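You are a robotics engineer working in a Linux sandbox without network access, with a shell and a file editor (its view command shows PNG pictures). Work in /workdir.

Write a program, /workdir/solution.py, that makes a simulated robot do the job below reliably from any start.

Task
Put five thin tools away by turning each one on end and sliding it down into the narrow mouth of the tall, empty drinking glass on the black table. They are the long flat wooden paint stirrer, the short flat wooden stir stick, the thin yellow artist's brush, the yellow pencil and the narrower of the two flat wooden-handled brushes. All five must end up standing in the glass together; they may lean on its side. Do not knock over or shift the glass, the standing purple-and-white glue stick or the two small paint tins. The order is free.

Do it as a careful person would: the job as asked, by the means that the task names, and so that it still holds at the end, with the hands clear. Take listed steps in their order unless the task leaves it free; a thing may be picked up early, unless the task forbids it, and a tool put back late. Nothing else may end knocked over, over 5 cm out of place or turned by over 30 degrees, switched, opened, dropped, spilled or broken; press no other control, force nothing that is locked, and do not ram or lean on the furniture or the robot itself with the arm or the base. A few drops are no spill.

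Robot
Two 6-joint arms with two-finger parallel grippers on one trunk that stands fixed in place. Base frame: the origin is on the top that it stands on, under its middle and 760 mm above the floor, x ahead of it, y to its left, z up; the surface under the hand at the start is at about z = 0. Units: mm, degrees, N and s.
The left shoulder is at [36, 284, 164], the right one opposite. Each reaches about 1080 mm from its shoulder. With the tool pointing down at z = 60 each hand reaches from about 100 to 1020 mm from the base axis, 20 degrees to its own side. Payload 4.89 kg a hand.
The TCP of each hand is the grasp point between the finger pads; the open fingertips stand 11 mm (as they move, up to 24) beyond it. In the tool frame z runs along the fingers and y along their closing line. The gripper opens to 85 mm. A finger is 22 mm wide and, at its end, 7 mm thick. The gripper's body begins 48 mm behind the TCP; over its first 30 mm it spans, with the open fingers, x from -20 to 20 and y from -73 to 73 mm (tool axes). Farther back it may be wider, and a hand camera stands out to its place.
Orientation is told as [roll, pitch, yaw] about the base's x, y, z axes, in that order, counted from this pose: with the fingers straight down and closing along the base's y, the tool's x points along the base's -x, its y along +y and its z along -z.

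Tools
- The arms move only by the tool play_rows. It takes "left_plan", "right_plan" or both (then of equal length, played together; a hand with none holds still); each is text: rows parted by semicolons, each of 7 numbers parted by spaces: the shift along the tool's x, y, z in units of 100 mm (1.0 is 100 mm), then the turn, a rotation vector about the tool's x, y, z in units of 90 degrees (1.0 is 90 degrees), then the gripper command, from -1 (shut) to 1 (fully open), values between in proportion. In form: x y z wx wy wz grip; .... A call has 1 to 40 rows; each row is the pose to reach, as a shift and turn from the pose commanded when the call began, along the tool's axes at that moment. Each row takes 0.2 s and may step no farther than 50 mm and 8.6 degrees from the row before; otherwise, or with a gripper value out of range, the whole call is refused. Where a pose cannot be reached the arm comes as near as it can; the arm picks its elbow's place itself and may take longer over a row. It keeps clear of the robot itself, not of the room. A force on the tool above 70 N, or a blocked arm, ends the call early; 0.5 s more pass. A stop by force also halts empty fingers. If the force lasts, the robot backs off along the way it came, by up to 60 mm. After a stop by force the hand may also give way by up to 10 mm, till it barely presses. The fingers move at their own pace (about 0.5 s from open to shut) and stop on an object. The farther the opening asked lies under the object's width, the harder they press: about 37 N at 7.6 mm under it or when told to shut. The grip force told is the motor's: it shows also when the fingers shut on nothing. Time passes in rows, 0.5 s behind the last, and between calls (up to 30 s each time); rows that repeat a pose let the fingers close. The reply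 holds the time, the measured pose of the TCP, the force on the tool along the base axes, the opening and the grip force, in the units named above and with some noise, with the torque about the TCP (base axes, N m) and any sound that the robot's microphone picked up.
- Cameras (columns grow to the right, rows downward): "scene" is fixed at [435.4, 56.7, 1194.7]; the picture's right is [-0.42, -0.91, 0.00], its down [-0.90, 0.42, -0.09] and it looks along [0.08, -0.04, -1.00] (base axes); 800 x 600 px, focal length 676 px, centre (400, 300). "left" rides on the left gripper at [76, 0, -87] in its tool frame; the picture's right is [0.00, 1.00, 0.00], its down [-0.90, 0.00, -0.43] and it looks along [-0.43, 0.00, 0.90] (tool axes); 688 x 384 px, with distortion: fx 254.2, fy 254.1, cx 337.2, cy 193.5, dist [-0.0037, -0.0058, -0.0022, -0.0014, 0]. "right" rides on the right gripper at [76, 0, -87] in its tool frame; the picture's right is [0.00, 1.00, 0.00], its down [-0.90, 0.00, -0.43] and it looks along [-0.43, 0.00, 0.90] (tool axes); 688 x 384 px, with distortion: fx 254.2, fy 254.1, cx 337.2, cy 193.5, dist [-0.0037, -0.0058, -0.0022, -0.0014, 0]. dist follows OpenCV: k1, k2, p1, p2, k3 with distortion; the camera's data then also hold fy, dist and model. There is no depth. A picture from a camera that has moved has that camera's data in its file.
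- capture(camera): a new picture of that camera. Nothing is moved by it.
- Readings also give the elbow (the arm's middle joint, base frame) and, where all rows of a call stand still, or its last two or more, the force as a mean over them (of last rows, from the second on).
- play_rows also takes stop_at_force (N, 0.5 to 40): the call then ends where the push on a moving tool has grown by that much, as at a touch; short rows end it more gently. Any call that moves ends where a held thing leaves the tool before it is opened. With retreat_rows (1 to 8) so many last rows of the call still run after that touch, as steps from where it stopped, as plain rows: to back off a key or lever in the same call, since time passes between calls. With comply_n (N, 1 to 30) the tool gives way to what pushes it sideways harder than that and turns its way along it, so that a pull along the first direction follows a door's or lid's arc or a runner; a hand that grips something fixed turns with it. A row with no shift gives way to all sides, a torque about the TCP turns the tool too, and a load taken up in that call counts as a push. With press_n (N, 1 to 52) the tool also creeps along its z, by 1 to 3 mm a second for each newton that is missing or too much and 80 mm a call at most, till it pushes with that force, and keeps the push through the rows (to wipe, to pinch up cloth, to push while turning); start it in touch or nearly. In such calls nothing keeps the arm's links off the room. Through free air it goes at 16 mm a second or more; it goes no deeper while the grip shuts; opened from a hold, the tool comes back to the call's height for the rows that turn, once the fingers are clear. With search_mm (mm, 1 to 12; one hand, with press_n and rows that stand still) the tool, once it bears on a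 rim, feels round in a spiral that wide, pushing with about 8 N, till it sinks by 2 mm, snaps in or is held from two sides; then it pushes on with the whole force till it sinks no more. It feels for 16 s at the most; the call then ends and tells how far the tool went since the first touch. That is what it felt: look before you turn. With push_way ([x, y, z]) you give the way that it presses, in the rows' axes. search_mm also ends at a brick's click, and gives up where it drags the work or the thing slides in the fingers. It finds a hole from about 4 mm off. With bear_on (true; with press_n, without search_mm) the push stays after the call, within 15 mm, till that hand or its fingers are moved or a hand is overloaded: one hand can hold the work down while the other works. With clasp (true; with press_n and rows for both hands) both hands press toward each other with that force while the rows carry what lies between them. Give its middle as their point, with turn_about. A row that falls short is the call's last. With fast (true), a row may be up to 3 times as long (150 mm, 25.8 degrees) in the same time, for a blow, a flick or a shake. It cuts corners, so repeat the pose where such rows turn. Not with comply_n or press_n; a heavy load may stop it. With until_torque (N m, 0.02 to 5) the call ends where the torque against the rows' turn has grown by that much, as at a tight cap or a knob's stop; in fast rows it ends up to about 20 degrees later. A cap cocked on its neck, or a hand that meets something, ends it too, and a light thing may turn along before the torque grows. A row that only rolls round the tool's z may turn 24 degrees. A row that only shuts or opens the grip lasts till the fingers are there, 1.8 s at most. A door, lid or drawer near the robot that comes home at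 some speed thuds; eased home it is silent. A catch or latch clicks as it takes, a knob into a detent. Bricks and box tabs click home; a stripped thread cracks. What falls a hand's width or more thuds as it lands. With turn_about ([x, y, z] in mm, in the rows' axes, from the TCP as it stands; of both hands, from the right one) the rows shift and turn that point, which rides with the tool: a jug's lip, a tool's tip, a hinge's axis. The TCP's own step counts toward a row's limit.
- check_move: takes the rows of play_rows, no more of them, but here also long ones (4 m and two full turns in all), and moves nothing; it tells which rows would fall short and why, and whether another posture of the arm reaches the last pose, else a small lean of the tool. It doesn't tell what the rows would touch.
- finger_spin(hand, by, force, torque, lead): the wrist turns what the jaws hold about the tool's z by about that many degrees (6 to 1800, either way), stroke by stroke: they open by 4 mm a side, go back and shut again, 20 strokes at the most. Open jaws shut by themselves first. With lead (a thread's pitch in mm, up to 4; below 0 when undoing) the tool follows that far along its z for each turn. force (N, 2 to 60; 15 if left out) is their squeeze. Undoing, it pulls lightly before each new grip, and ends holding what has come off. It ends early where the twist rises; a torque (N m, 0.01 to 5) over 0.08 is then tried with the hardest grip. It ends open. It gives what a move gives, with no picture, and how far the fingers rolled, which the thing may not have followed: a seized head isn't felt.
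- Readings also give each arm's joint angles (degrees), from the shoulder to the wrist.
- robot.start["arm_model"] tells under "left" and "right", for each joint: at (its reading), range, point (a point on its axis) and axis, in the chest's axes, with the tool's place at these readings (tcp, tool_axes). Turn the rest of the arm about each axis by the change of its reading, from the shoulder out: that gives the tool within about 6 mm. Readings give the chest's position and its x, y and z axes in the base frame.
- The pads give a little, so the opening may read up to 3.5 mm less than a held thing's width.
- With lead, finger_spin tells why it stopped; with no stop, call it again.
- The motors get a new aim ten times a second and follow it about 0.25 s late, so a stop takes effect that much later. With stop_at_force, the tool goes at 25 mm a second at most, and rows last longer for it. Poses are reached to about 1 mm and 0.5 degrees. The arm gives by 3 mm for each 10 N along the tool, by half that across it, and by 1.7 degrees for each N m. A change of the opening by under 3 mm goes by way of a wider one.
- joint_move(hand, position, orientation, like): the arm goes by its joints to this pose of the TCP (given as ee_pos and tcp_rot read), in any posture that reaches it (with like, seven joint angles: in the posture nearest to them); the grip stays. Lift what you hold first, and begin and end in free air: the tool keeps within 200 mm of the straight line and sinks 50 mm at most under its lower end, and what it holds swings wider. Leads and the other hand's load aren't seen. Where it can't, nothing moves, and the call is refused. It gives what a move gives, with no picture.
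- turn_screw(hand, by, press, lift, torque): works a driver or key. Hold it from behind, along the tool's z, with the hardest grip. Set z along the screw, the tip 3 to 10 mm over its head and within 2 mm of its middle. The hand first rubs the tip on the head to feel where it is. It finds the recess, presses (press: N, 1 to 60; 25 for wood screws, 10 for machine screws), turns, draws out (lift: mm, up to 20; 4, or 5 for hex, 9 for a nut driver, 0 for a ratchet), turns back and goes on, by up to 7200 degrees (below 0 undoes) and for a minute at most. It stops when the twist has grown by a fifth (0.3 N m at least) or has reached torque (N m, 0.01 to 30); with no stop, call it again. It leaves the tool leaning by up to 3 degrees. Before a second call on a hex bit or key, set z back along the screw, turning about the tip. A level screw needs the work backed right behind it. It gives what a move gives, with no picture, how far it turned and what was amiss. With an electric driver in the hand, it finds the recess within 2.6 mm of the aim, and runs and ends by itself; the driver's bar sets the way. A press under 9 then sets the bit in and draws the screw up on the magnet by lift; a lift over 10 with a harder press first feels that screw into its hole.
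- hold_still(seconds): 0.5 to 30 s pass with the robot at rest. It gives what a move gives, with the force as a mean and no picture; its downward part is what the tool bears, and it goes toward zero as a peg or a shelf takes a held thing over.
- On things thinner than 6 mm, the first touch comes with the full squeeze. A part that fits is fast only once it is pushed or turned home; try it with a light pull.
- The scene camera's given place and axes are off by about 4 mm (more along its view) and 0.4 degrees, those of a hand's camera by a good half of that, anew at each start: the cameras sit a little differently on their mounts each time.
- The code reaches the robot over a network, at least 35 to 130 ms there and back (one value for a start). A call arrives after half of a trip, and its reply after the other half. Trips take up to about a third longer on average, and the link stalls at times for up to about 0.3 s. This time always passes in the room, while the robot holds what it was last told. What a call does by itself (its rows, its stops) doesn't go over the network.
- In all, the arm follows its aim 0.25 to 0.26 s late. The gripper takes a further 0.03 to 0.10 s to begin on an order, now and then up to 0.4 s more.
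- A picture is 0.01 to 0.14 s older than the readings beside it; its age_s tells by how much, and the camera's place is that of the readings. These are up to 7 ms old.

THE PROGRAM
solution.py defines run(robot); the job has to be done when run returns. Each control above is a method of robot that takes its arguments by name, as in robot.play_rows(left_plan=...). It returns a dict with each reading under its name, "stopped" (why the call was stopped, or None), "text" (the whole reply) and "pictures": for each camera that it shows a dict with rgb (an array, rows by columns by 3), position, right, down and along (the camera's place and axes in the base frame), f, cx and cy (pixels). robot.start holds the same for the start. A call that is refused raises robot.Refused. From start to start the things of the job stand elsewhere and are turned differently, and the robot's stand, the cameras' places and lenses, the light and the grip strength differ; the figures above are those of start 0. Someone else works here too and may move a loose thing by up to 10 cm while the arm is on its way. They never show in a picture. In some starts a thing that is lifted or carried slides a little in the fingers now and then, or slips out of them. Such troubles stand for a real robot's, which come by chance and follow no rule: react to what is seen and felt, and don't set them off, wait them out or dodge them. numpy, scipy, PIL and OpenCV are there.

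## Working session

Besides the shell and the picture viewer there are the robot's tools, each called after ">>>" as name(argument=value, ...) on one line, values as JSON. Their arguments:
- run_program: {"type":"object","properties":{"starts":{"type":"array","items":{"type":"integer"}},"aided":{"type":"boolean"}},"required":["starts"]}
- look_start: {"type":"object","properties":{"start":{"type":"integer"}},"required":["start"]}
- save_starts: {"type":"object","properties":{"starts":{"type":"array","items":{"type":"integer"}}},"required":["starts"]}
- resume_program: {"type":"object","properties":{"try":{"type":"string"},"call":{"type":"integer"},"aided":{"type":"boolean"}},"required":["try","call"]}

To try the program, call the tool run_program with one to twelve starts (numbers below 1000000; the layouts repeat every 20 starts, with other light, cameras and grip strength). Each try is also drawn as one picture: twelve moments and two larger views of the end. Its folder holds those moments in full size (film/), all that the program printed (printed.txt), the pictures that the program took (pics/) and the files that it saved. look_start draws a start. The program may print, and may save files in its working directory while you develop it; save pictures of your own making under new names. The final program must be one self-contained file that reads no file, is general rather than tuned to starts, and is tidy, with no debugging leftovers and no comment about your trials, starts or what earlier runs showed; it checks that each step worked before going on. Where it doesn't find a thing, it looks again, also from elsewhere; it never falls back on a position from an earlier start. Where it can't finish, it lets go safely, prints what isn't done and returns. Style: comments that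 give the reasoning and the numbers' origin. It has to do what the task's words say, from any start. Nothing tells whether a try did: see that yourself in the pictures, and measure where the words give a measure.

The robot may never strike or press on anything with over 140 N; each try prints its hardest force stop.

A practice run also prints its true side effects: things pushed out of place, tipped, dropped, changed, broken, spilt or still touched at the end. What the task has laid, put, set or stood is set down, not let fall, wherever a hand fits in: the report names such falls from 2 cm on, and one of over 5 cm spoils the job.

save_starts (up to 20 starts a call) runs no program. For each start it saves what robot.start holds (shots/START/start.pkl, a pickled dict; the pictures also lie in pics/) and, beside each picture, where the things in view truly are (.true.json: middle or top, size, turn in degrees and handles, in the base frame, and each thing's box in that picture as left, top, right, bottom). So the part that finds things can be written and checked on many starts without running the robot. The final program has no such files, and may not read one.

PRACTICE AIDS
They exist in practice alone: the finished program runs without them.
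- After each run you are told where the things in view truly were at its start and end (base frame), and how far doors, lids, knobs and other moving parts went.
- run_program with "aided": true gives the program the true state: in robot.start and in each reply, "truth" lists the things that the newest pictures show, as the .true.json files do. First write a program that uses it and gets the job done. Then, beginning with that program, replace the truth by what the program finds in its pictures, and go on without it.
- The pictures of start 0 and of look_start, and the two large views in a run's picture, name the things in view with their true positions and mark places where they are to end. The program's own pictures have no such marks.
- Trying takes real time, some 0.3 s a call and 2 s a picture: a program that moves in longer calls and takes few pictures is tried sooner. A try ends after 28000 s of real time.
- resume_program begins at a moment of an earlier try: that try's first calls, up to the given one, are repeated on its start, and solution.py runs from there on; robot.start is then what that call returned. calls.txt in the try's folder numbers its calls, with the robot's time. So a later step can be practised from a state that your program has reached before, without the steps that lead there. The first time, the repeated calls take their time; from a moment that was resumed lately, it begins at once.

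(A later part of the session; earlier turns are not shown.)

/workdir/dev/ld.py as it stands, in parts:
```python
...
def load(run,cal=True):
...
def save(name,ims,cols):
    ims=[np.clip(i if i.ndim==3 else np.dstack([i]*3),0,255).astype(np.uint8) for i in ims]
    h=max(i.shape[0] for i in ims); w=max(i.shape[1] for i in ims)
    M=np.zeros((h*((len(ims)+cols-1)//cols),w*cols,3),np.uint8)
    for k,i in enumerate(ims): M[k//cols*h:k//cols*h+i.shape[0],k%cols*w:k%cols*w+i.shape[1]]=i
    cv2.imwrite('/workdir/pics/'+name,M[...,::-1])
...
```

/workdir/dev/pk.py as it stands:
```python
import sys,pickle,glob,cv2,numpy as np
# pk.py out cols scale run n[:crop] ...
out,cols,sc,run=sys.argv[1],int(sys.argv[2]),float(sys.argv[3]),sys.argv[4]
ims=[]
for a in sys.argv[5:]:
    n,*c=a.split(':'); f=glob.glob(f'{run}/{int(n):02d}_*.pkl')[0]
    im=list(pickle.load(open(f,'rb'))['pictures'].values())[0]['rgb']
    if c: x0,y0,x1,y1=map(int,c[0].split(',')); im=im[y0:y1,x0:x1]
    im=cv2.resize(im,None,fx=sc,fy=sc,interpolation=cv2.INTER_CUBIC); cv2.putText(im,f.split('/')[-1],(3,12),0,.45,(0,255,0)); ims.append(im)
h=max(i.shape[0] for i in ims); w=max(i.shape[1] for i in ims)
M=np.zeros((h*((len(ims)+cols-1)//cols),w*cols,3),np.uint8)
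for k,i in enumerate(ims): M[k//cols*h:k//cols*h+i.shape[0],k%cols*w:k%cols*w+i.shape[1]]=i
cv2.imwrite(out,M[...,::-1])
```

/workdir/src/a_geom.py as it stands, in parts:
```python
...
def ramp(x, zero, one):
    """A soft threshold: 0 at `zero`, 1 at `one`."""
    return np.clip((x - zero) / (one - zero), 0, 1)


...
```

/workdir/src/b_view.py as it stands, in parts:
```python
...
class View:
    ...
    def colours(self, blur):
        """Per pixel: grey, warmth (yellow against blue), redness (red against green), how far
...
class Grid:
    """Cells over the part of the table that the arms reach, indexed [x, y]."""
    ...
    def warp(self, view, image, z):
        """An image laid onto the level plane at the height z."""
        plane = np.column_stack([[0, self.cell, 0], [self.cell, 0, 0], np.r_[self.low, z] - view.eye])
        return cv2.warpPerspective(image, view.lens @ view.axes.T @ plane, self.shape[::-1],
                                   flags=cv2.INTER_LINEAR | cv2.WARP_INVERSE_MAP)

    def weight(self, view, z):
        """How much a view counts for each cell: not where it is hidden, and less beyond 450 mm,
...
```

View /workdir/start0/pics/000_scene.png

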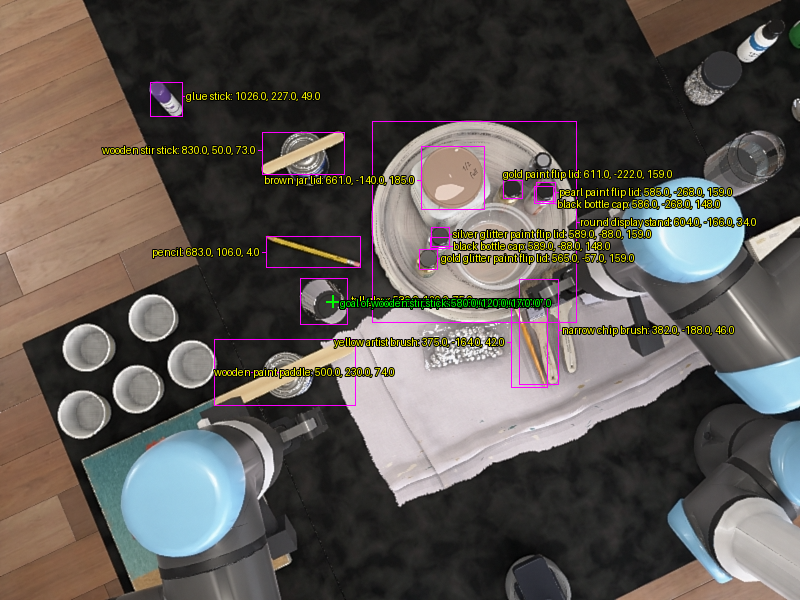

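```bash
cd /workdir && ls runs/003_start0 runs/003_start0/film runs/004_start1; cat runs/003_start0/printed.txt | cut -c1-260 | head -90
```

```text
runs/003_start0:
01_pre.pkl
02_shut.pkl
03_lift.pkl
04_obs.pkl
05_hover.pkl
06_in.pkl
07_out.pkl
08_pre.pkl
09_shut.pkl
10_lift.pkl
11_obs.pkl
12_hover.pkl
13_in.pkl
14_out.pkl
15_pre.pkl
16_shut.pkl
17_lift.pkl
18_obs.pkl
19_hover.pkl
20_in.pkl
21_out.pkl
22_pre.pkl
23_shut.pkl
24_lift.pkl
25_obs.pkl
26_hover.pkl
27_in.pkl
28_out.pkl
29_pre.pkl
30_shut.pkl
31_lift.pkl
32_obs.pkl
33_hover.pkl
34_in.pkl
35_out.pkl
calls.txt
film
film.png
pics
printed.txt
solution.py

runs/003_start0/film:
00_0s.png
01_21s.png
02_33s.png
03_52s.png
04_74s.png
05_94s.png
06_105s.png
07_129s.png
08_158s.png
09_192s.png
10_216s.png
11_248s.png

runs/004_start1:
01_survey.pkl
02_survey.pkl
03_survey.pkl
04_survey.pkl
05_survey.pkl
06_scene.pkl
07_survey.pkl
08_survey.pkl
09_survey.pkl
10_survey.pkl
11_survey.pkl
12_survey.pkl
13_survey.pkl
14_survey.pkl
15_brush.pkl
16_brush.pkl
17_brush.pkl
18_glass.pkl
19_glass.pkl
20_glass.pkl
cal.npy
calls.txt
film
film.png
pics
printed.txt
solution.py
 right 11 at [ 399.2 -399.6  419.7] err [-0.8  0.4 -0.3] 0.1 None [-20. -23.  97.  74.  90. -20.] F [-0.4, 0.2, 0.2] open 85.4 0.0 t 2.9 fk [ 0.1  0.4 -0. ]
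 left 21 at [830.  130.7 317.4] err [ 0.  -0.8 -0.9] 0.28 None [ 3. 42. 41. 85. 60. 93.] F [0.2, -0.4, 0.1] open 29.8 0.0 t 7.8 fk [-0.1 -0.5  0.1]
 left 11 at [830.2 132.2 119.7] err [0.2 0.7 1.4] 0.1 None [  2.  46.  63. 111.  60.  93.] F [-0.8, 0.3, 0.7] open 29.8 0.0 t 10.7 fk [0.5 0.7 0.2]
 left 2 at [829.9 131.  106.2] err [-0.1 -0.5 -0.1] 0.1 None [  2.  47.  64. 112.  60.  93.] F [0.7, -0.1, -0.3] open 29.8 0.1 t 11.7 fk [-0.3  0.6 -0.5]
  TRUTH wooden stir stick [('paddle', [500.0, 230.0, 74.0], -90.0, 0, [72.0, 76.0]), (' glass', [580.0, 120.0, 75.0], -90.0, 0, [0.0, 150.0]), (' brush', [375.0, -164.0, 42.0], 0.0, 26, [-1.0, 86.0]), ('pencil', [683.0, 106.0, 4.0], 48.0, 0, [0.0, 8.0]), (' br
down left 7 at [829.6 132.   87.7] err [-0.4  0.5 -0.6] 0.1 None [  2.  48.  65. 114.  60.  93.] F [-0.4, 0.1, 0.3] open 29.8 0.1 t 13.9 fk [0.3 0.9 0.5]
jaw left 2 at [829.5 132.   87.8] err [-0.1  0.   0.1] 0.5 None [  2.  48.  65. 115.  60.  93.] F [0.1, -0.2, 0.4] open 17.9 37.1 t 15.1 fk [0.4 0.9 0.3]
 left 8 at [829.7 131.9 148.7] err [-0.3  0.4  0.4] 0.45 None [  2.  45.  61. 107.  60.  93.] F [0.2, 0.1, 0.0] open 17.9 36.6 t 17.5 fk [ 0.2  0.5 -0.6]
  TRUTH lifted [('paddle', [500.0, 230.0, 74.0], -90.0, 0, [72.0, 76.0]), (' glass', [580.0, 120.0, 75.0], -90.0, 0, [0.0, 150.0]), (' brush', [375.0, -164.0, 42.0], 0.0, 26, [-1.0, 86.0]), ('pencil', [683.0, 106.0, 4.0], 48.0, 0, [0.0, 8.0]), (' brush', [382.
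 left 11 at [829.4 129.7 349. ] err [-0.6 -1.8  0.7] 0.53 None [ 3. 44. 33. 78. 60. 93.] F [-0.2, 0.2, 0.5] open 17.9 36.5 t 20.5 fk [-0.1 -0.1 -0.6]
 left 31 at [577.9 121.5 329.4] err [ 0.7 -0.1 -2.1] 0.47 None [ 10.  -1. 126. 184.  72. -11.] F [0.9, 0.0, -0.4] open 17.9 37.0 t 27.4 fk [-0.2  0.3  0.3]
 right 23 at [538.   46.3 283. ] err [ 0.5 -0.2  0.9] 0.2 None [ 28.  12.  95. 128.  77. -29.] F [0.1, -0.2, 0.4] open 85.4 0.1 t 32.7 fk [-0.1 -0.3 -0.1]
  TRUTH hover [('paddle', [500.0, 230.0, 74.0], -90.0, 0, [72.0, 76.0]), (' glass', [580.0, 120.0, 75.0], -90.0, 0, [0.0, 150.0]), (' brush', [375.0, -164.0, 42.0], 0.0, 26, [-1.0, 86.0]), ('pencil', [683.0, 106.0, 4.0], 48.0, 0, [0.0, 8.0]), (' brush', [382.0
 left 15 at [576.5 122.2 196.6] err [-0.7  0.6  0.1] 0.4 None [ 10.  16. 134. 208.  73. -10.] F [0.4, -0.5, 0.4] open 17.9 36.6 t 36.6 fk [ 0.1 -0.4 -0.3]
insert left 21 at [580.2 120.5 171.6] err [-0.6  0.9 12.7] 0.48 stopped in row 14 (left hand): the force on the tool changed by as much as was asked; the commanded pose now lies on the row's line, as far along as the tool got [ 10.  20. 134. 211.  73. -11.] F 
t: 40.0
left_ee_pos: [580.2, 120.5, 171.6]
left_tcp_rot: [0.1, -58.9, -30.3]
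left_ft_force: [-1.0, 1.1, -0.1]
left_moment: [-0.01, 0.01, 0.01]
left_opening: 17.9
left_finger_force: 37.0
left_joint angles: [9.9, 19.6, 0.0, 134.2, 211.1, 72.7, -10.9]
left_elbow: [198.4, 389.2, 566.4]
right_ee_pos: [537.8, 45.9, 283.2]
right_tcp_rot: [0.1, -24.3, 59.8]
right_ft_force: [-0.6, -0.4, 0.2]
right_moment: [0.03, 0.02, -0.01]
right_opening: 85.4
right_finger_force: 0.1
right_joint angles: [28.0, 11.8, 0.0, 94.7, 127.5, 77.4, -29.4]
right_elbow: [134.4, -373.6, 580.6]
left joints allow a turn about the tool's z of: [160.0, -180.0]
chest position: [-0.2, -0.0, 164.0]
chest axes: [[1.0, 0.0, 0.0], [0.0, 1.0, 0.0], [0.0, 0.0, 1.0]]
stopped in row 14 (left hand): the force on the tool changed by as much as was asked; the commanded pose now lies on the row's line, as far along as the tool got
  TRUTH in [('paddle', [500.0, 230.0, 74.0], -90.0, 0, [72.0, 76.0]), (' glass', [580.0, 120.0, 75.0], -90.0, 0, [0.0, 150.0]), (' brush', [375.0, -164.0, 42.0], 0.0, 26, [-1.0, 86.0]), ('pencil', [683.0, 106.0, 4.0], 48.0, 0, [0.0, 8.0]), (' brush', [382.0, -
jaw left 2 at [580.1 120.5 171.5] err [-0.1  0.  -0.1] 0.0 None [ 10.  20. 134. 211.  73. -11.] F [-0.1, -0.7, 0.1] open 26.7 0.1 t 41.2 fk [-0.3 -0.4 -0.2]
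 left 10 at [535.4 146.4 203.2] err [-0.3  0.1  0.7] 0.0 None [  7.   9. 142. 207.  70. -13.] F [0.6, -0.5, 0.6] open 26.7 0.1 t 43.9 fk [ 0.  -0.3 -0.5]
 left 10 at [505.4 164.1 372.9] err [-0.7  0.5 -0.3] 0.0 None [  4. -20. 132. 168.  68. -14.] F [0.3, -0.4, 0.0] open 26.7 0.1 t 46.5 fk [ 0.1 -0.2 -0.1]
  TRUTH out [('paddle', [500.0, 230.0, 74.0], -90.0, 0, [72.0, 76.0]), (' glass', [580.0, 120.0, 75.0], -90.0, 0, [0.0, 150.0]), (' brush', [375.0, -164.0, 42.0], 0.0, 26, [-1.0, 86.0]), ('pencil', [683.0, 106.0, 4.0], 48.0, 0, [0.0, 8.0]), (' brush', [382.0, 
 right 23 at [ 399.3 -400.   419.8] err [-0.7 -0.  -0.2] 0.14 None [-20. -23.  97.  74.  90. -20.] F [-0.6, 0.2, -0.6] open 85.4 0.0 t 51.9 fk [-0.4  0.1 -0.2]
 left 20 at [ 440.8 -163.7  326.4] err [ 1.9 -0.4  0. ] 0.33 None [45. 28. 57. 82. 87. 45.] F [-0.4, 0.0, -0.6] open 14.2 0.0 t 56.6 fk [ 0.2  0.3 -0.7]
 left 12 at [ 437.5 -161.4  127.8] err [-1.4  1.9  1.4] 0.24 None [ 45.  32.  80. 110.  87.  45.] F [0.3, -0.8, -0.7] open 14.2 0.0 t 59.6 fk [-0.  -0.2 -0.4]
 left 2 at [ 439.  -163.6  113.9] err [ 0.1 -0.3 -0.5] 0.57 None [ 45.  34.  80. 111.  87.  45.] F [0.0, -1.0, 0.5] open 14.2 0.1 t 60.7 fk [-0.  -0.5 -0.4]
  TRUTH yellow artist brush [('paddle', [500.0, 230.0, 74.0], -90.0, 0, [72.0, 76.0]), (' glass', [580.0, 120.0, 75.0], -90.0, 0, [0.0, 150.0]), (' brush', [375.0, -164.0, 42.0], 0.0, 26, [-1.0, 86.0]), ('pencil', [683.0, 106.0, 4.0], 48.0, 0, [0.0, 8.0]), (' 
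down left 7 at [ 439.  -164.2   96.5] err [ 0.1 -0.9  0.1] 0.24 None [ 45.  34.  82. 113.  87.  45.] F [0.3, 0.5, 0.8] open 14.2 0.0 t 62.9 fk [-0.5 -0.1 -0.1]
jaw left 2 at [ 439.  -164.2   96.4] err [ 0.   0.  -0.1] 0.0 None [ 45.  34.  82. 113.  87.  45.] F [0.6, 0.5, 1.1] open 9.2 36.9 t 64.1 fk [-0.5 -0.1 -0. ]
 left 8 at [ 438.6 -163.3  156. ] err [-0.3  0.  -0.4] 0.5 None [ 45.  32.  77. 105.  87.  45.] F [0.1, -0.3, 0.2] open 9.2 36.8 t 66.5 fk [ 0.6  0.1 -0. ]
  TRUTH lifted [('paddle', [500.0, 230.0, 74.0], -90.0, 0, [72.0, 76.0]), (' glass', [580.0, 120.0, 75.0], -90.0, 0, [0.0, 150.0]), (' brush', [374.0, -162.0, 102.0], -1.0, 26, [59.0, 145.0]), ('pencil', [683.0, 106.0, 4.0], 48.0, 0, [0.0, 8.0]), (' brush', [3
 left 12 at [ 437.9 -163.4  356.4] err [-1.  -0.1  0. ] 0.14 None [45. 29. 51. 77. 87. 45.] F [0.0, -0.3, -0.1] open 9.2 36.7 t 69.7 fk [ 0.  -0.2  0. ]
 left 19 at [567.  114.2 343.3] err [ 1.  -0.  -1.2] 0.3 None [ 11.  -3. 126. 181.  74. -10.] F [0.0, -0.2, -0.2] open 9.2 36.7 t 74.2 fk [-0.3 -0.4 -0.1]
 right 23 at [539.5  45.8 282.4] err [ 2.  -0.7  0.3] 0.36 None [ 28.  12.  95. 128.  78. -29.] F [0.4, -0.7, 0.6] open 85.4 0.1 t 79.5 fk [-0.5  0.3  0.3]
  TRUTH hover [('paddle', [500.0, 230.0, 74.0], -90.0, 0, [72.0, 76.0]), (' glass', [580.0, 120.0, 75.0], -90.0, 0, [0.0, 150.0]), (' brush', [585.0, 104.0, 262.0], 159.0, 91, [172.0, 352.0]), ('pencil', [683.0, 106.0, 4.0], 48.0, 0, [0.0, 8.0]), (' brush', [3
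 left 15 at [565.2 114.6 211.2] err [-0.8  0.3  1.7] 0.26 None [ 11.  13. 135. 207.  74. -10.] F [-0.1, -0.2, 0.2] open 9.2 36.5 t 83.4 fk [ 0.3 -0.5  0.6]
insert left 22 at [570.4 108.9 185.9] err [-1.7  2.1 13.7] 1.27 stopped in row 14 (left hand): the force on the tool changed by as much as was asked; the commanded pose now lies on the row's line, as far along as the tool got [ 12.  17. 134. 207.  75. -10.] F 
t: 86.8
left_ee_pos: [570.4, 108.9, 185.9]
left_tcp_rot: [1.2, -58.1, -31.1]
left_ft_force: [0.3, -0.4, 1.0]
left_moment: [0.0, -0.07, -0.01]
left_opening: 9.2
left_finger_force: 36.3
left_joint angles: [12.3, 16.6, 0.0, 133.9, 207.4, 75.3, -10.2]
left_elbow: [177.1, 390.2, 572.4]
right_ee_pos: [539.5, 45.8, 282.5]
right_tcp_rot: [-0.2, -24.5, 59.8]
right_ft_force: [0.3, 0.4, -0.3]
right_moment: [0.01, -0.02, 0.0]
right_opening: 85.4
right_finger_force: 0.1
right_joint angles: [28.0, 11.9, 0.0, 94.9, 128.1, 77.5, -29.4]
right_elbow: [133.3, -372.4, 579.6]
left joints allow a turn about the tool's z of: [160.0, -180.0]
chest position: [-0.2, -0.0, 164.0]
chest axes: [[1.0, 0.0, 0.0], [0.0, 1.0, 0.0], [0.0, 0.0, 1.0]]
stopped in row 14 (left hand): the force on the tool changed by as much as was asked; the commanded pose now lies on the row's line, as far along as the tool got
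  TRUTH in [('paddle', [500.0, 230.0, 74.0], -90.0, 0, [72.0, 76.0]), (' glass', [580.0, 120.0, 75.0], -90.0, 0, [0.0, 150.0]), (' brush', [586.0, 101.0, 104.0], -61.0, 88, [14.0, 194.0]), ('pencil', [683.0, 106.0, 4.0], 48.0, 0, [0.0, 8.0]), (' brush', [376.0
jaw left 2 at [570.5 108.9 185.9] err [0.1 0.  0. ] 0.0 None [ 12.  17. 134. 207.  75. -10.] F [-0.6, 0.4, 0.2] open 18.0 0.0 t 88.2 fk [ 0.2 -0.4  0.2]
 left 11 at [526.7 134.8 218.6] err [0.5 0.7 1. ] 0.0 None [  9.   5. 141. 202.  73. -12.] F [-0.5, 0.3, 0.6] open 18.0 0.1 t 91.1 fk [-0.1 -0.2 -0.6]
 left 10 at [496.7 150.3 387.8] err [-0.  -0.6 -0.9] 0.1 None [  7. -20. 130. 165.  71. -13.] F [0.0, -0.2, -0.5] open 18.0 0.1 t 93.7 fk [ 0.2 -0.5 -0. ]
  TRUTH out [('paddle', [500.0, 230.0, 74.0], -90.0, 0, [72.0, 76.0]), (' glass', [580.0, 120.0, 75.0], -90.0, 0, [0.0, 150.0]), (' brush', [587.0, 100.0, 104.0], -64.0, 87, [14.0, 194.0]), ('pencil', [683.0, 106.0, 4.0], 48.0, 0, [0.0, 8.0]), (' brush', [376.
 right 23 at [ 399.4 -399.9  420. ] err [-0.6  0.1  0. ] 0.22 None [-20. -23.  97.  74.  90. -20.] F [-1.3, 0.4, -0.3] open 85.4 0.1 t 99.1 fk [ 0.  -0.2 -0.2]
 left 24 at [736.9 167.6 257.4] err [-0.9  0.7  0.1] 0.41 None [ 3. 40. 48. 69. 69. 47.] F [0.4, 0.7, -0.9] open 29.8 0.1 t 104.7 fk [-0.3 -0.5 -0.1]
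 left 12 at [739.5 167.2  57.7] err [1.6 0.3 0.3] 0.37 None [ 3. 46. 67. 95. 69. 47.] F [-0.9, 0.0, -0.3] open 29.8 0.1 t 107.7 fk [-0.5 -0.2 -1. ]
 left 2 at [736.1 167.4  45.1] err [-1.8  0.5 -0.3] 0.1 None [ 3. 47. 68. 96. 69. 47.] F [-0.5, -0.4, -1.0] open 29.8 0.1 t 108.7 fk [-0.2  0.2 -0.2]
  TRUTH pencil [('paddle', [500.0, 230.0, 74.0], -90.0, 0, [72.0, 76.0]), (' glass', [580.0, 120.0, 75.0], -90.0, 0, [0.0, 150.0]), (' brush', [587.0, 100.0, 104.0], -64.0, 87, [14.0, 194.0]), ('pencil', [780.0, 82.0, 4.0], 45.0, 126, [-2.0, 9.0]), (' brush', 
down left 7 at [738.9 166.5  27.1] err [ 1.  -0.4 -0.3] 0.1 None [ 3. 48. 68. 98. 69. 47.] F [0.0, -0.5, -0.2] open 29.8 0.0 t 110.9 fk [-0.2 -0.7 -0. ]
jaw left 2 at [738.8 166.5  27.1] err [-0.1  0.   0. ] 0.0 None [ 3. 48. 68. 98. 69. 47.] F [0.1, -0.2, 0.2] open 0.0 27.9 t 112.3 fk [-0.1 -0.3 -0.2]
 left 8 at [738.5 166.7  87.2] err [ 0.6 -0.2 -0.2] 0.1 None [ 3. 45. 65. 91. 69. 47.] F [0.4, -0.5, 0.1] open 0.0 28.0 t 114.7 fk [ 0.5  0.7 -0. ]
```

```bash
cd /workdir && python3 -c "
import pickle,json
s=pickle.load(open('shots/0/start.pkl','rb'))
print(s.keys())
print(s['arm_model'])
print(s['text'][:1500])
"; cat tab.py; cat shots/0/pics/000_scene.true.json | head -c 5000
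```

```text
dict_keys(['stopped', 'text', 't', 'left_ee_pos', 'left_tcp_rot', 'left_ft_force', 'left_moment', 'left_opening', 'left_finger_force', 'left_joint angles', 'left_elbow', 'right_ee_pos', 'right_tcp_rot', 'right_ft_force', 'right_moment', 'right_opening', 'right_finger_force', 'right_joint angles', 'right_elbow', 'chest position', 'chest axes', 'pictures', 'arm_model'])
{'left': {'at': [10.15, -11.42, 0.0, 84.43, 73.03, 89.98, 10.15], 'range': [[-170.0, 170.0], [-95.0, 112.0], [0.0, 0.0], [2.0, 164.0], [-66.0, 273.0], [-170.0, 170.0], [-175.0, 175.0]], 'point': [[60.0, 420.0, 0.0], [35.7, 284.2, 0.0], [35.7, 284.2, 0.0], [-24.0, 427.9, 416.6], [345.0, 361.9, 531.2], [322.6, 236.9, 531.2], [421.1, 219.2, 431.2]], 'axis': [[0.0, 0.0, -1.0], [0.1762, 0.9844, 0.0], [0.0, 0.0, 0.0], [0.1762, 0.9844, 0.0], [-0.1762, -0.9844, 0.0], [0.9844, -0.1762, 0.0004], [-0.0003, 0.0004, 1.0]], 'slides': [False, False, False, False, False, False, False], 'tcp': [421.1, 219.2, 289.2], 'tool_axes': [[-1.0, 0.0, -0.0003], [0.0, 1.0, -0.0004], [0.0003, -0.0004, -1.0]]}, 'right': {'at': [15.11, -7.32, 0.0, 85.43, 78.22, 90.01, 15.1], 'range': [[-170.0, 170.0], [-95.0, 112.0], [0.0, 0.0], [2.0, 164.0], [-66.0, 273.0], [-170.0, 170.0], [-175.0, 175.0]], 'point': [[60.0, -420.0, 0.0], [24.0, -286.8, 0.0], [24.0, -286.8, 0.0], [5.9, -427.4, 421.6], [376.2, -327.4, 502.3], [343.1, -204.8, 502.3], [439.8, -178.7, 402.5]], 'axis': [[0.0, 0.0, 1.0], [-0.2607, 0.9654, 0.0], [0.0, 0.0, 0.0], [-0.2607, 0.9654, 0.0], [0.2607, -0.9654, 0.0], [-0.9654, -0.2607, -0.0019], [0.0019, 0.0003, -1.0]], 'slides': [False, False, False, False, False, False, False], 'tcp': [440.1, -178.6, 260.5], 'tool_axes': [[-1.0, -0.0002, -0.0019], [-0.0002, 1.0, 0.0003], [0.0019, 0.0003, -1.0]]}}
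t: 0.0
left_ee_pos: [421.1, 219.1, 453.0]
left_tcp_rot: [0.0, 0.0, 0.0]
left_ft_force: [0.0, 0.7, -0.2]
left_moment: [-0.01, 0.0, 0.0]
left_opening: 85.2
left_finger_force: 0.0
left_joint angles: [10.1, -11.4, 0.0, 84.4, 73.0, 90.0, 10.1]
left_elbow: [-23.9, 426.8, 581.7]
right_ee_pos: [440.0, -178.5, 424.4]
right_tcp_rot: [0.0, -0.1, 0.0]
right_ft_force: [-0.2, -0.4, -0.7]
right_moment: [0.01, 0.03, -0.01]
right_opening: 85.4
right_finger_force: 0.0
right_joint angles: [15.1, -7.3, 0.0, 85.4, 78.2, 90.0, 15.1]
right_elbow: [8.0, -427.6, 588.1]
chest position: [-0.2, -0.0, 164.0]
chest axes: [[1.0, 0.0, 0.0], [0.0, 1.0, 0.0], [0.0, 0.0, 1.0]]
import json,pickle,numpy as np
names=["wooden paint paddle","wooden stir stick","pencil","yellow artist brush","narrow chip brush","tall glass","round display stand","glue stick","brown jar lid"]
T={}
for s in range(20):
    d={}
    for c in ['scene','left','right']:
        for t in json.load(open(f'shots/{s}/pics/000_{c}.true.json'))['things']:
            d[t['name']]=t
    T[s]=d
print(set(k for s in T for k in T[s]))
for n in names:
    print(n)
    for s in range(20):
        t=T[s].get(n)
        print('  ',s,t and (t['centre'],t['size'],t['yaw'],t['tilt'],t['foot_top_z']))
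for s in range(20):
    st=pickle.load(open(f'shots/{s}/start.pkl','rb'))
    p=st['pictures']
    print(s,st['left_ee_pos'],st['right_ee_pos'],st['chest position'],p['scene']['position'],p['scene']['along'],p['scene']['f'],p['left']['f'])
{"time_s": 0.0, "things": [{"name": "wooden paint paddle", "centre": [500.0, 230.0, 74.0], "size": [250.0, 26.0, 4.0], "yaw": -90.0, "tilt": 0, "foot_top_z": [72.0, 76.0], "box": [214, 339, 355, 405]}, {"name": "tall glass", "centre": [580.0, 120.0, 75.0], "size": [64.0, 62.0, 150.0], "yaw": -90.0, "tilt": 0, "foot_top_z": [0.0, 150.0], "box": [300, 278, 347, 324]}, {"name": "round display stand", "centre": [604.0, -166.0, 34.0], "size": [347.0, 347.0, 68.0], "yaw": -90.0, "tilt": 0, "foot_top_z": [0.0, 68.0], "box": [372, 121, 576, 322]}, {"name": "yellow artist brush", "centre": [375.0, -164.0, 42.0], "size": [180.0, 9.0, 8.0], "yaw": 0.0, "tilt": 26, "foot_top_z": [-1.0, 86.0], "box": [511, 299, 547, 387]}, {"name": "pencil", "centre": [683.0, 106.0, 4.0], "size": [172.0, 8.0, 8.0], "yaw": 48.0, "tilt": 0, "foot_top_z": [0.0, 8.0], "box": [266, 236, 360, 267]}, {"name": "narrow chip brush", "centre": [382.0, -188.0, 46.0], "size": [194.0, 33.0, 8.0], "yaw": -6.0, "tilt": 26, "foot_top_z": [-1.0, 94.0], "box": [519, 279, 558, 384]}, {"name": "wooden stir stick", "centre": [830.0, 50.0, 73.0], "size": [150.0, 18.0, 2.0], "yaw": -90.0, "tilt": 0, "foot_top_z": [72.0, 74.0], "box": [262, 132, 344, 174]}, {"name": "glue stick", "centre": [1026.0, 227.0, 49.0], "size": [25.0, 24.0, 97.0], "yaw": -99.0, "tilt": 0, "foot_top_z": [0.0, 97.0], "box": [150, 82, 182, 116]}, {"name": "pearl paint flip lid", "centre": [585.0, -268.0, 159.0], "handles": [[571.0, -264.0, 161.0]], "moves": "turns", "axis": [0.24, 0.97, 0.0], "pivot": [600.0, -272.0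, 156.0], "now": -0.0, "shut_open": [0.0, 150.0], "box": [536, 182, 555, 201]}, {"name": "gold glitter paint flip lid", "centre": [565.0, -57.0, 159.0], "handles": [[550.0, -56.0, 161.0]], "moves": "turns", "axis": [0.05, 1.0, 0.0], "pivot": [580.0, -58.0, 156.0], "now": -0.0, "shut_open": [0.0, 150.0], "box": [419, 249, 437, 269]}, {"name": "silver glitter paint flip lid", "centre": [589.0, -88.0, 159.0], "handles": [[574.0, -89.0, 161.0]], "moves": "turns", "axis": [-0.1, 0.99, 0.0], "pivot": [604.0, -86.0, 156.0], "now": -0.0, "shut_open": [0.0, 150.0], "box": [431, 227, 449, 246]}, {"name": "gold paint flip lid", "centre": [611.0, -222.0, 159.0], "handles": [[597.0, -228.0, 161.0]], "moves": "turns", "axis": [-0.37, 0.93, 0.0], "pivot": [625.0, -217.0, 156.0], "now": -0.0, "shut_open": [0.0, 150.0], "box": [503, 180, 522, 198]}, {"name": "black bottle cap", "centre": [586.0, -268.0, 148.0], "size": [28.0, 28.0, 15.0], "yaw": -86.0, "tilt": 0, "foot_top_z": [140.0, 156.0], "box": [534, 186, 553, 203]}, {"name": "brown jar lid", "centre": [661.0, -140.0, 185.0], "size": [95.0, 95.0, 14.0], "yaw": -89.0, "tilt": 0, "foot_top_z": [178.0, 192.0], "box": [421, 146, 484, 209]}, {"name": "black bottle cap", "centre": [565.0, -57.0, 148.0], "size": [28.0, 28.0, 15.0], "yaw": -93.0, "tilt": 0, "foot_top_z": [140.0, 156.0]}, {"name": "black bottle cap", "centre": [589.0, -88.0, 148.0], "size": [28.0, 28.0, 15.0], "yaw": -76.0, "tilt": 0, "foot_top_z": [140.0, 156.0], "box": [430, 237, 449, 248]}]}
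```

```bash
cd /workdir && python3 - <<'E'
import json,pickle,numpy as np
for s in range(20):
    d={}
    for c in ['scene','left','right']:
        for t in json.load(open(f'shots/{s}/pics/000_{c}.true.json'))['things']:
            d[t['name']]=t
    f=lambda n: (str([int(v) for v in d[n]['centre'][:2]])+'/'+str(int(d[n]['yaw']))) if n in d else '-'
    print(s,'stand',f('round display stand'),'glass',f('tall glass'),'pencil',f('pencil'),'glue',f('glue stick'),'pad',f('wooden paint paddle'),'stick',f('wooden stir stick'),'art',f('yellow artist brush'),'nar',f('narrow chip brush'))
E
python3 dev/pk.py pics/m.png 2 1.2 runs/004_start1 15 16 17 5; python3 dev/pk.py pics/m2.png 3 0.8 runs/003_start0 1 2 3 4 5 6 7 11 12 13 14 33
```

```text
0 stand [604, -166]/-90 glass [580, 120]/-90 pencil [683, 106]/48 glue [1026, 227]/-99 pad [500, 230]/-90 stick [830, 50]/-90 art [375, -164]/0 nar [382, -188]/-6
1 stand [604, -166]/-90 glass [583, 87]/68 pencil [707, 258]/-159 glue [978, 176]/74 pad [500, 230]/-90 stick [830, 50]/-90 art [375, -164]/0 nar [382, -188]/-6
2 stand [554, -166]/-90 glass [530, 120]/-90 pencil [875, 117]/173 glue [911, 203]/-4 pad [450, 230]/-90 stick [780, 50]/-90 art [325, -164]/0 nar [332, -188]/-6
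3 stand [604, -216]/-90 glass [600, 174]/-51 pencil [764, 187]/-88 glue [827, 134]/66 pad [500, 180]/-90 stick [830, 0]/-90 art [375, -214]/0 nar [382, -238]/-6
4 stand [604, -166]/-90 glass [580, 120]/-90 pencil [722, 205]/-68 glue [1067, 247]/156 pad [500, 230]/-90 stick [830, 50]/-90 art [375, -164]/0 nar [382, -188]/-6
5 stand [554, -116]/-90 glass [563, 265]/159 pencil [783, 171]/10 glue [931, 179]/122 pad [450, 280]/-90 stick [780, 100]/-90 art [325, -114]/0 nar [332, -138]/-6
6 stand [604, -216]/-90 glass [580, 70]/-90 pencil [748, 216]/151 glue [925, 68]/-163 pad [500, 180]/-90 stick [830, 0]/-90 art [375, -214]/0 nar [382, -238]/-6
7 stand [604, -166]/-90 glass [613, 192]/106 pencil [758, 252]/138 glue [885, 173]/131 pad [500, 230]/-90 stick [830, 50]/-90 art [375, -164]/0 nar [382, -188]/-6
8 stand [554, -166]/-90 glass [561, 231]/-147 pencil [661, 154]/78 glue [827, 254]/41 pad [450, 230]/-90 stick [780, 50]/-90 art [325, -164]/0 nar [332, -188]/-6
9 stand [604, -166]/-90 glass [614, 234]/-53 pencil [753, 190]/-133 glue [974, 188]/21 pad [500, 230]/-90 stick [830, 50]/-90 art [375, -164]/0 nar [382, -188]/-6
10 stand [604, -166]/-90 glass [591, 214]/76 pencil [931, 103]/-81 glue [1040, 225]/-146 pad [500, 230]/-90 stick [830, 50]/-90 art [375, -164]/0 nar [382, -188]/-6
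11 stand [604, -166]/-90 glass [580, 120]/-90 pencil [666, 230]/-1 glue [960, 182]/96 pad [500, 230]/-90 stick [830, 50]/-90 art [375, -164]/0 nar [382, -188]/-6
12 stand [604, -216]/-90 glass [596, 106]/90 pencil [733, 153]/74 glue [963, -9]/-26 pad [500, 180]/-90 stick [830, 0]/-90 art [375, -214]/0 nar [382, -238]/-6
13 stand [604, -166]/-90 glass [613, 76]/130 pencil [822, 230]/-62 glue [967, 96]/153 pad [500, 230]/-90 stick [830, 50]/-90 art [375, -164]/0 nar [382, -188]/-6
14 stand [554, -166]/-90 glass [559, 118]/87 pencil [602, 266]/-31 glue [958, 212]/0 pad [450, 230]/-90 stick [780, 50]/-90 art [325, -164]/0 nar [332, -188]/-6
15 stand [604, -216]/-90 glass [581, 56]/86 pencil [785, 232]/-173 glue [1077, 215]/-95 pad [500, 180]/-90 stick [830, 0]/-90 art [375, -214]/0 nar [382, -238]/-6
16 stand [604, -166]/-90 glass [585, 113]/-10 pencil [793, 174]/-42 glue [1071, 230]/17 pad [500, 230]/-90 stick [830, 50]/-90 art [375, -164]/0 nar [382, -188]/-6
17 stand [604, -216]/-90 glass [580, 70]/-90 pencil [741, 110]/-89 glue [986, 141]/-1 pad [500, 180]/-90 stick [830, 0]/-90 art [375, -214]/0 nar [382, -238]/-6
18 stand [604, -216]/-90 glass [605, 178]/61 pencil [688, 55]/-154 glue [924, 66]/-111 pad [500, 180]/-90 stick [830, 0]/-90 art [375, -214]/0 nar [382, -238]/-6
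19 stand [604, -166]/-90 glass [602, 80]/143 pencil [909, 123]/107 glue [916, -16]/35 pad [500, 230]/-90 stick [830, 50]/-90 art [375, -164]/0 nar [382, -188]/-6
```

View /workdir/pics/m.png

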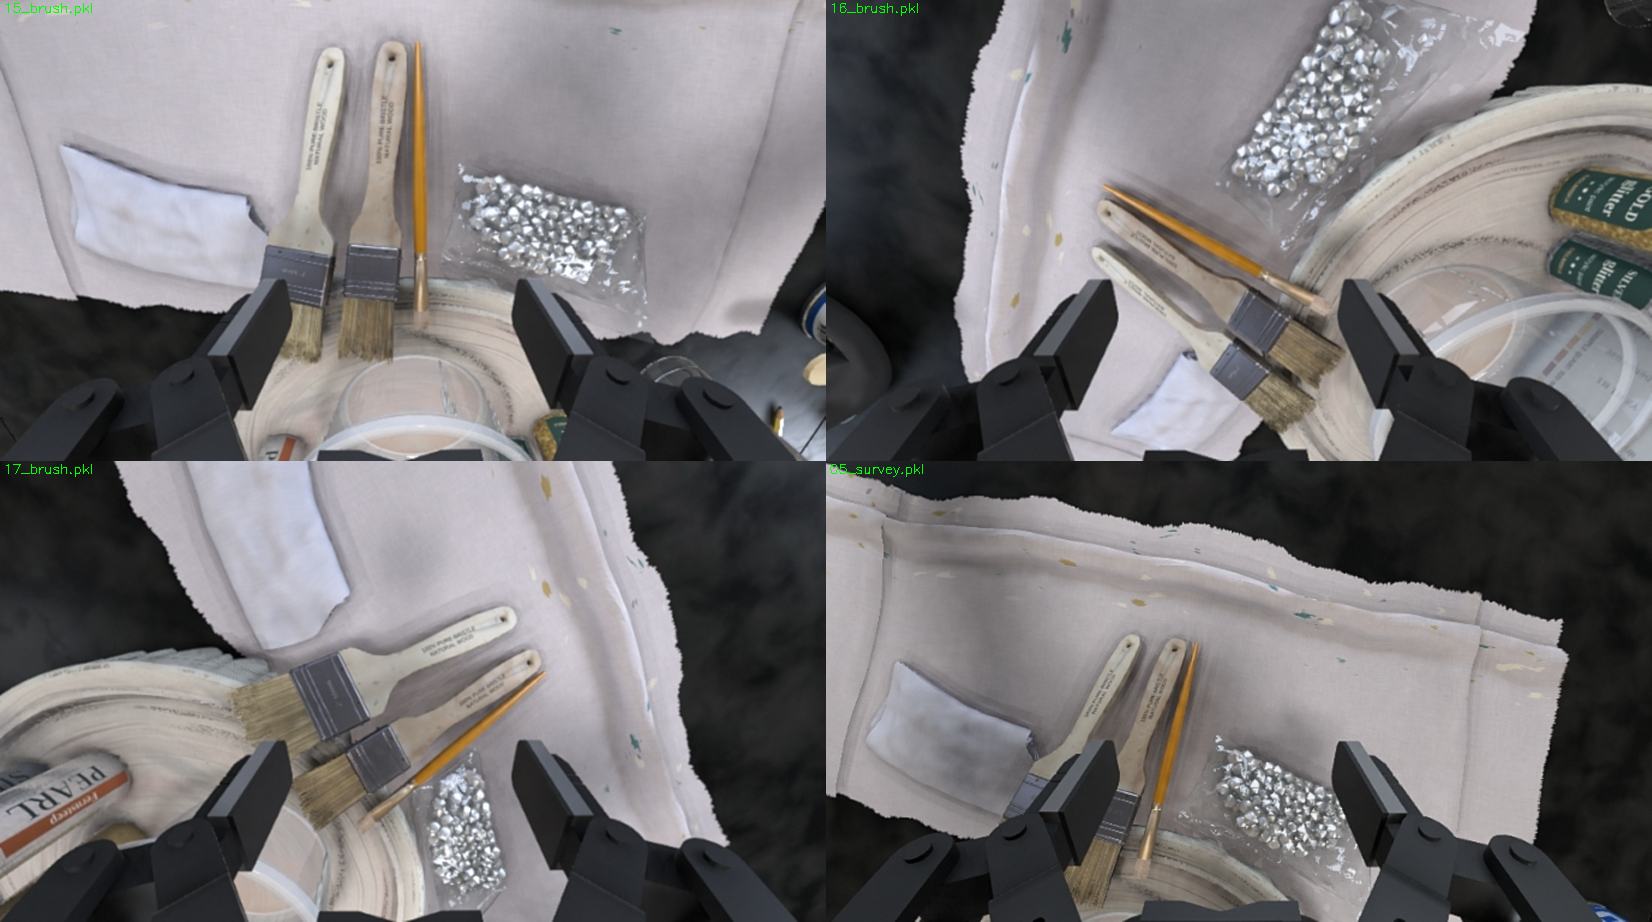

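View /workdir/pics/m2.png

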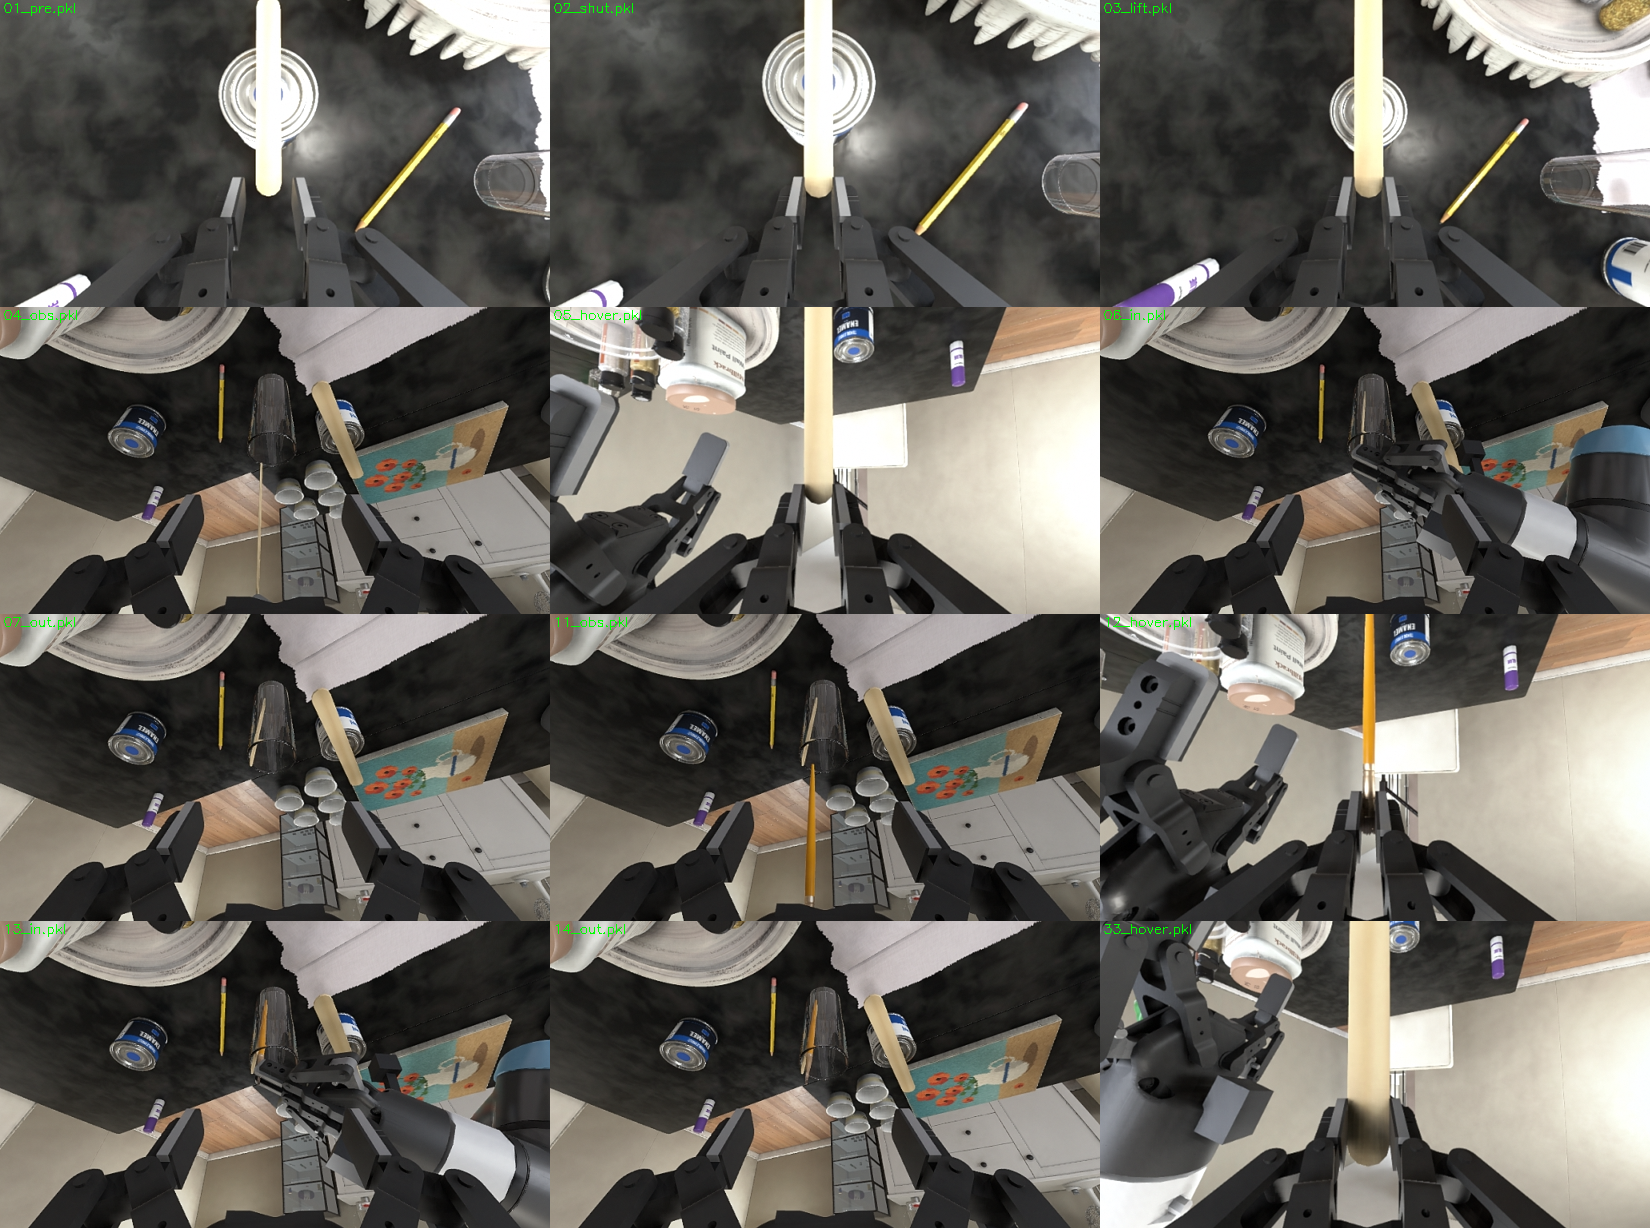

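```bash
cd /workdir && cat > /tmp/t1.py <<'E'
exec(open('/workdir/dev/ld.py').read())
ims=[]
for run in ['004_start1','004_start3','004_start5','004_start8']:
    V=[v for v in load('runs/'+run) if 'survey' in v.tag]
    g=Grid(3)
    W=np.array([g.weight(v,0) for v in V]); I=np.array([g.warp(v,v.colours(0.6),0) for v in V])
    RGB=np.array([g.warp(v,v.rgb,0) for v in V])
    mean=(W[...,None]*RGB).sum(0)/(W.sum(0)[...,None]+1e-3)
    busy=[]
    for v in V:
        c=v.colours(1.2)
        slope=np.hypot(cv2.Sobel(c[...,0],cv2.CV_32F,1,0),cv2.Sobel(c[...,0],cv2.CV_32F,0,1))/8
        b=np.maximum(ramp(slope,0.008,0.02),ramp(np.hypot(c[...,1],c[...,2]),0.06,0.12))
        busy.append(g.warp(v,b.astype(np.float32),0))
    busy=((W*np.array(busy)).sum(0)+0.3)/(W.sum(0)+0.3)
    f=lambda a: cv2.resize(a[::-1,::-1].astype(np.float32),None,fx=1.3,fy=1.3)
    ims+= [f(mean*1.3),f(busy*255),f((busy<0.3)*255.)]
save('m.png',ims[0::3]+ims[1::3]+ims[2::3],4)
E
python3 /tmp/t1.py
```

```text
(no output)
```

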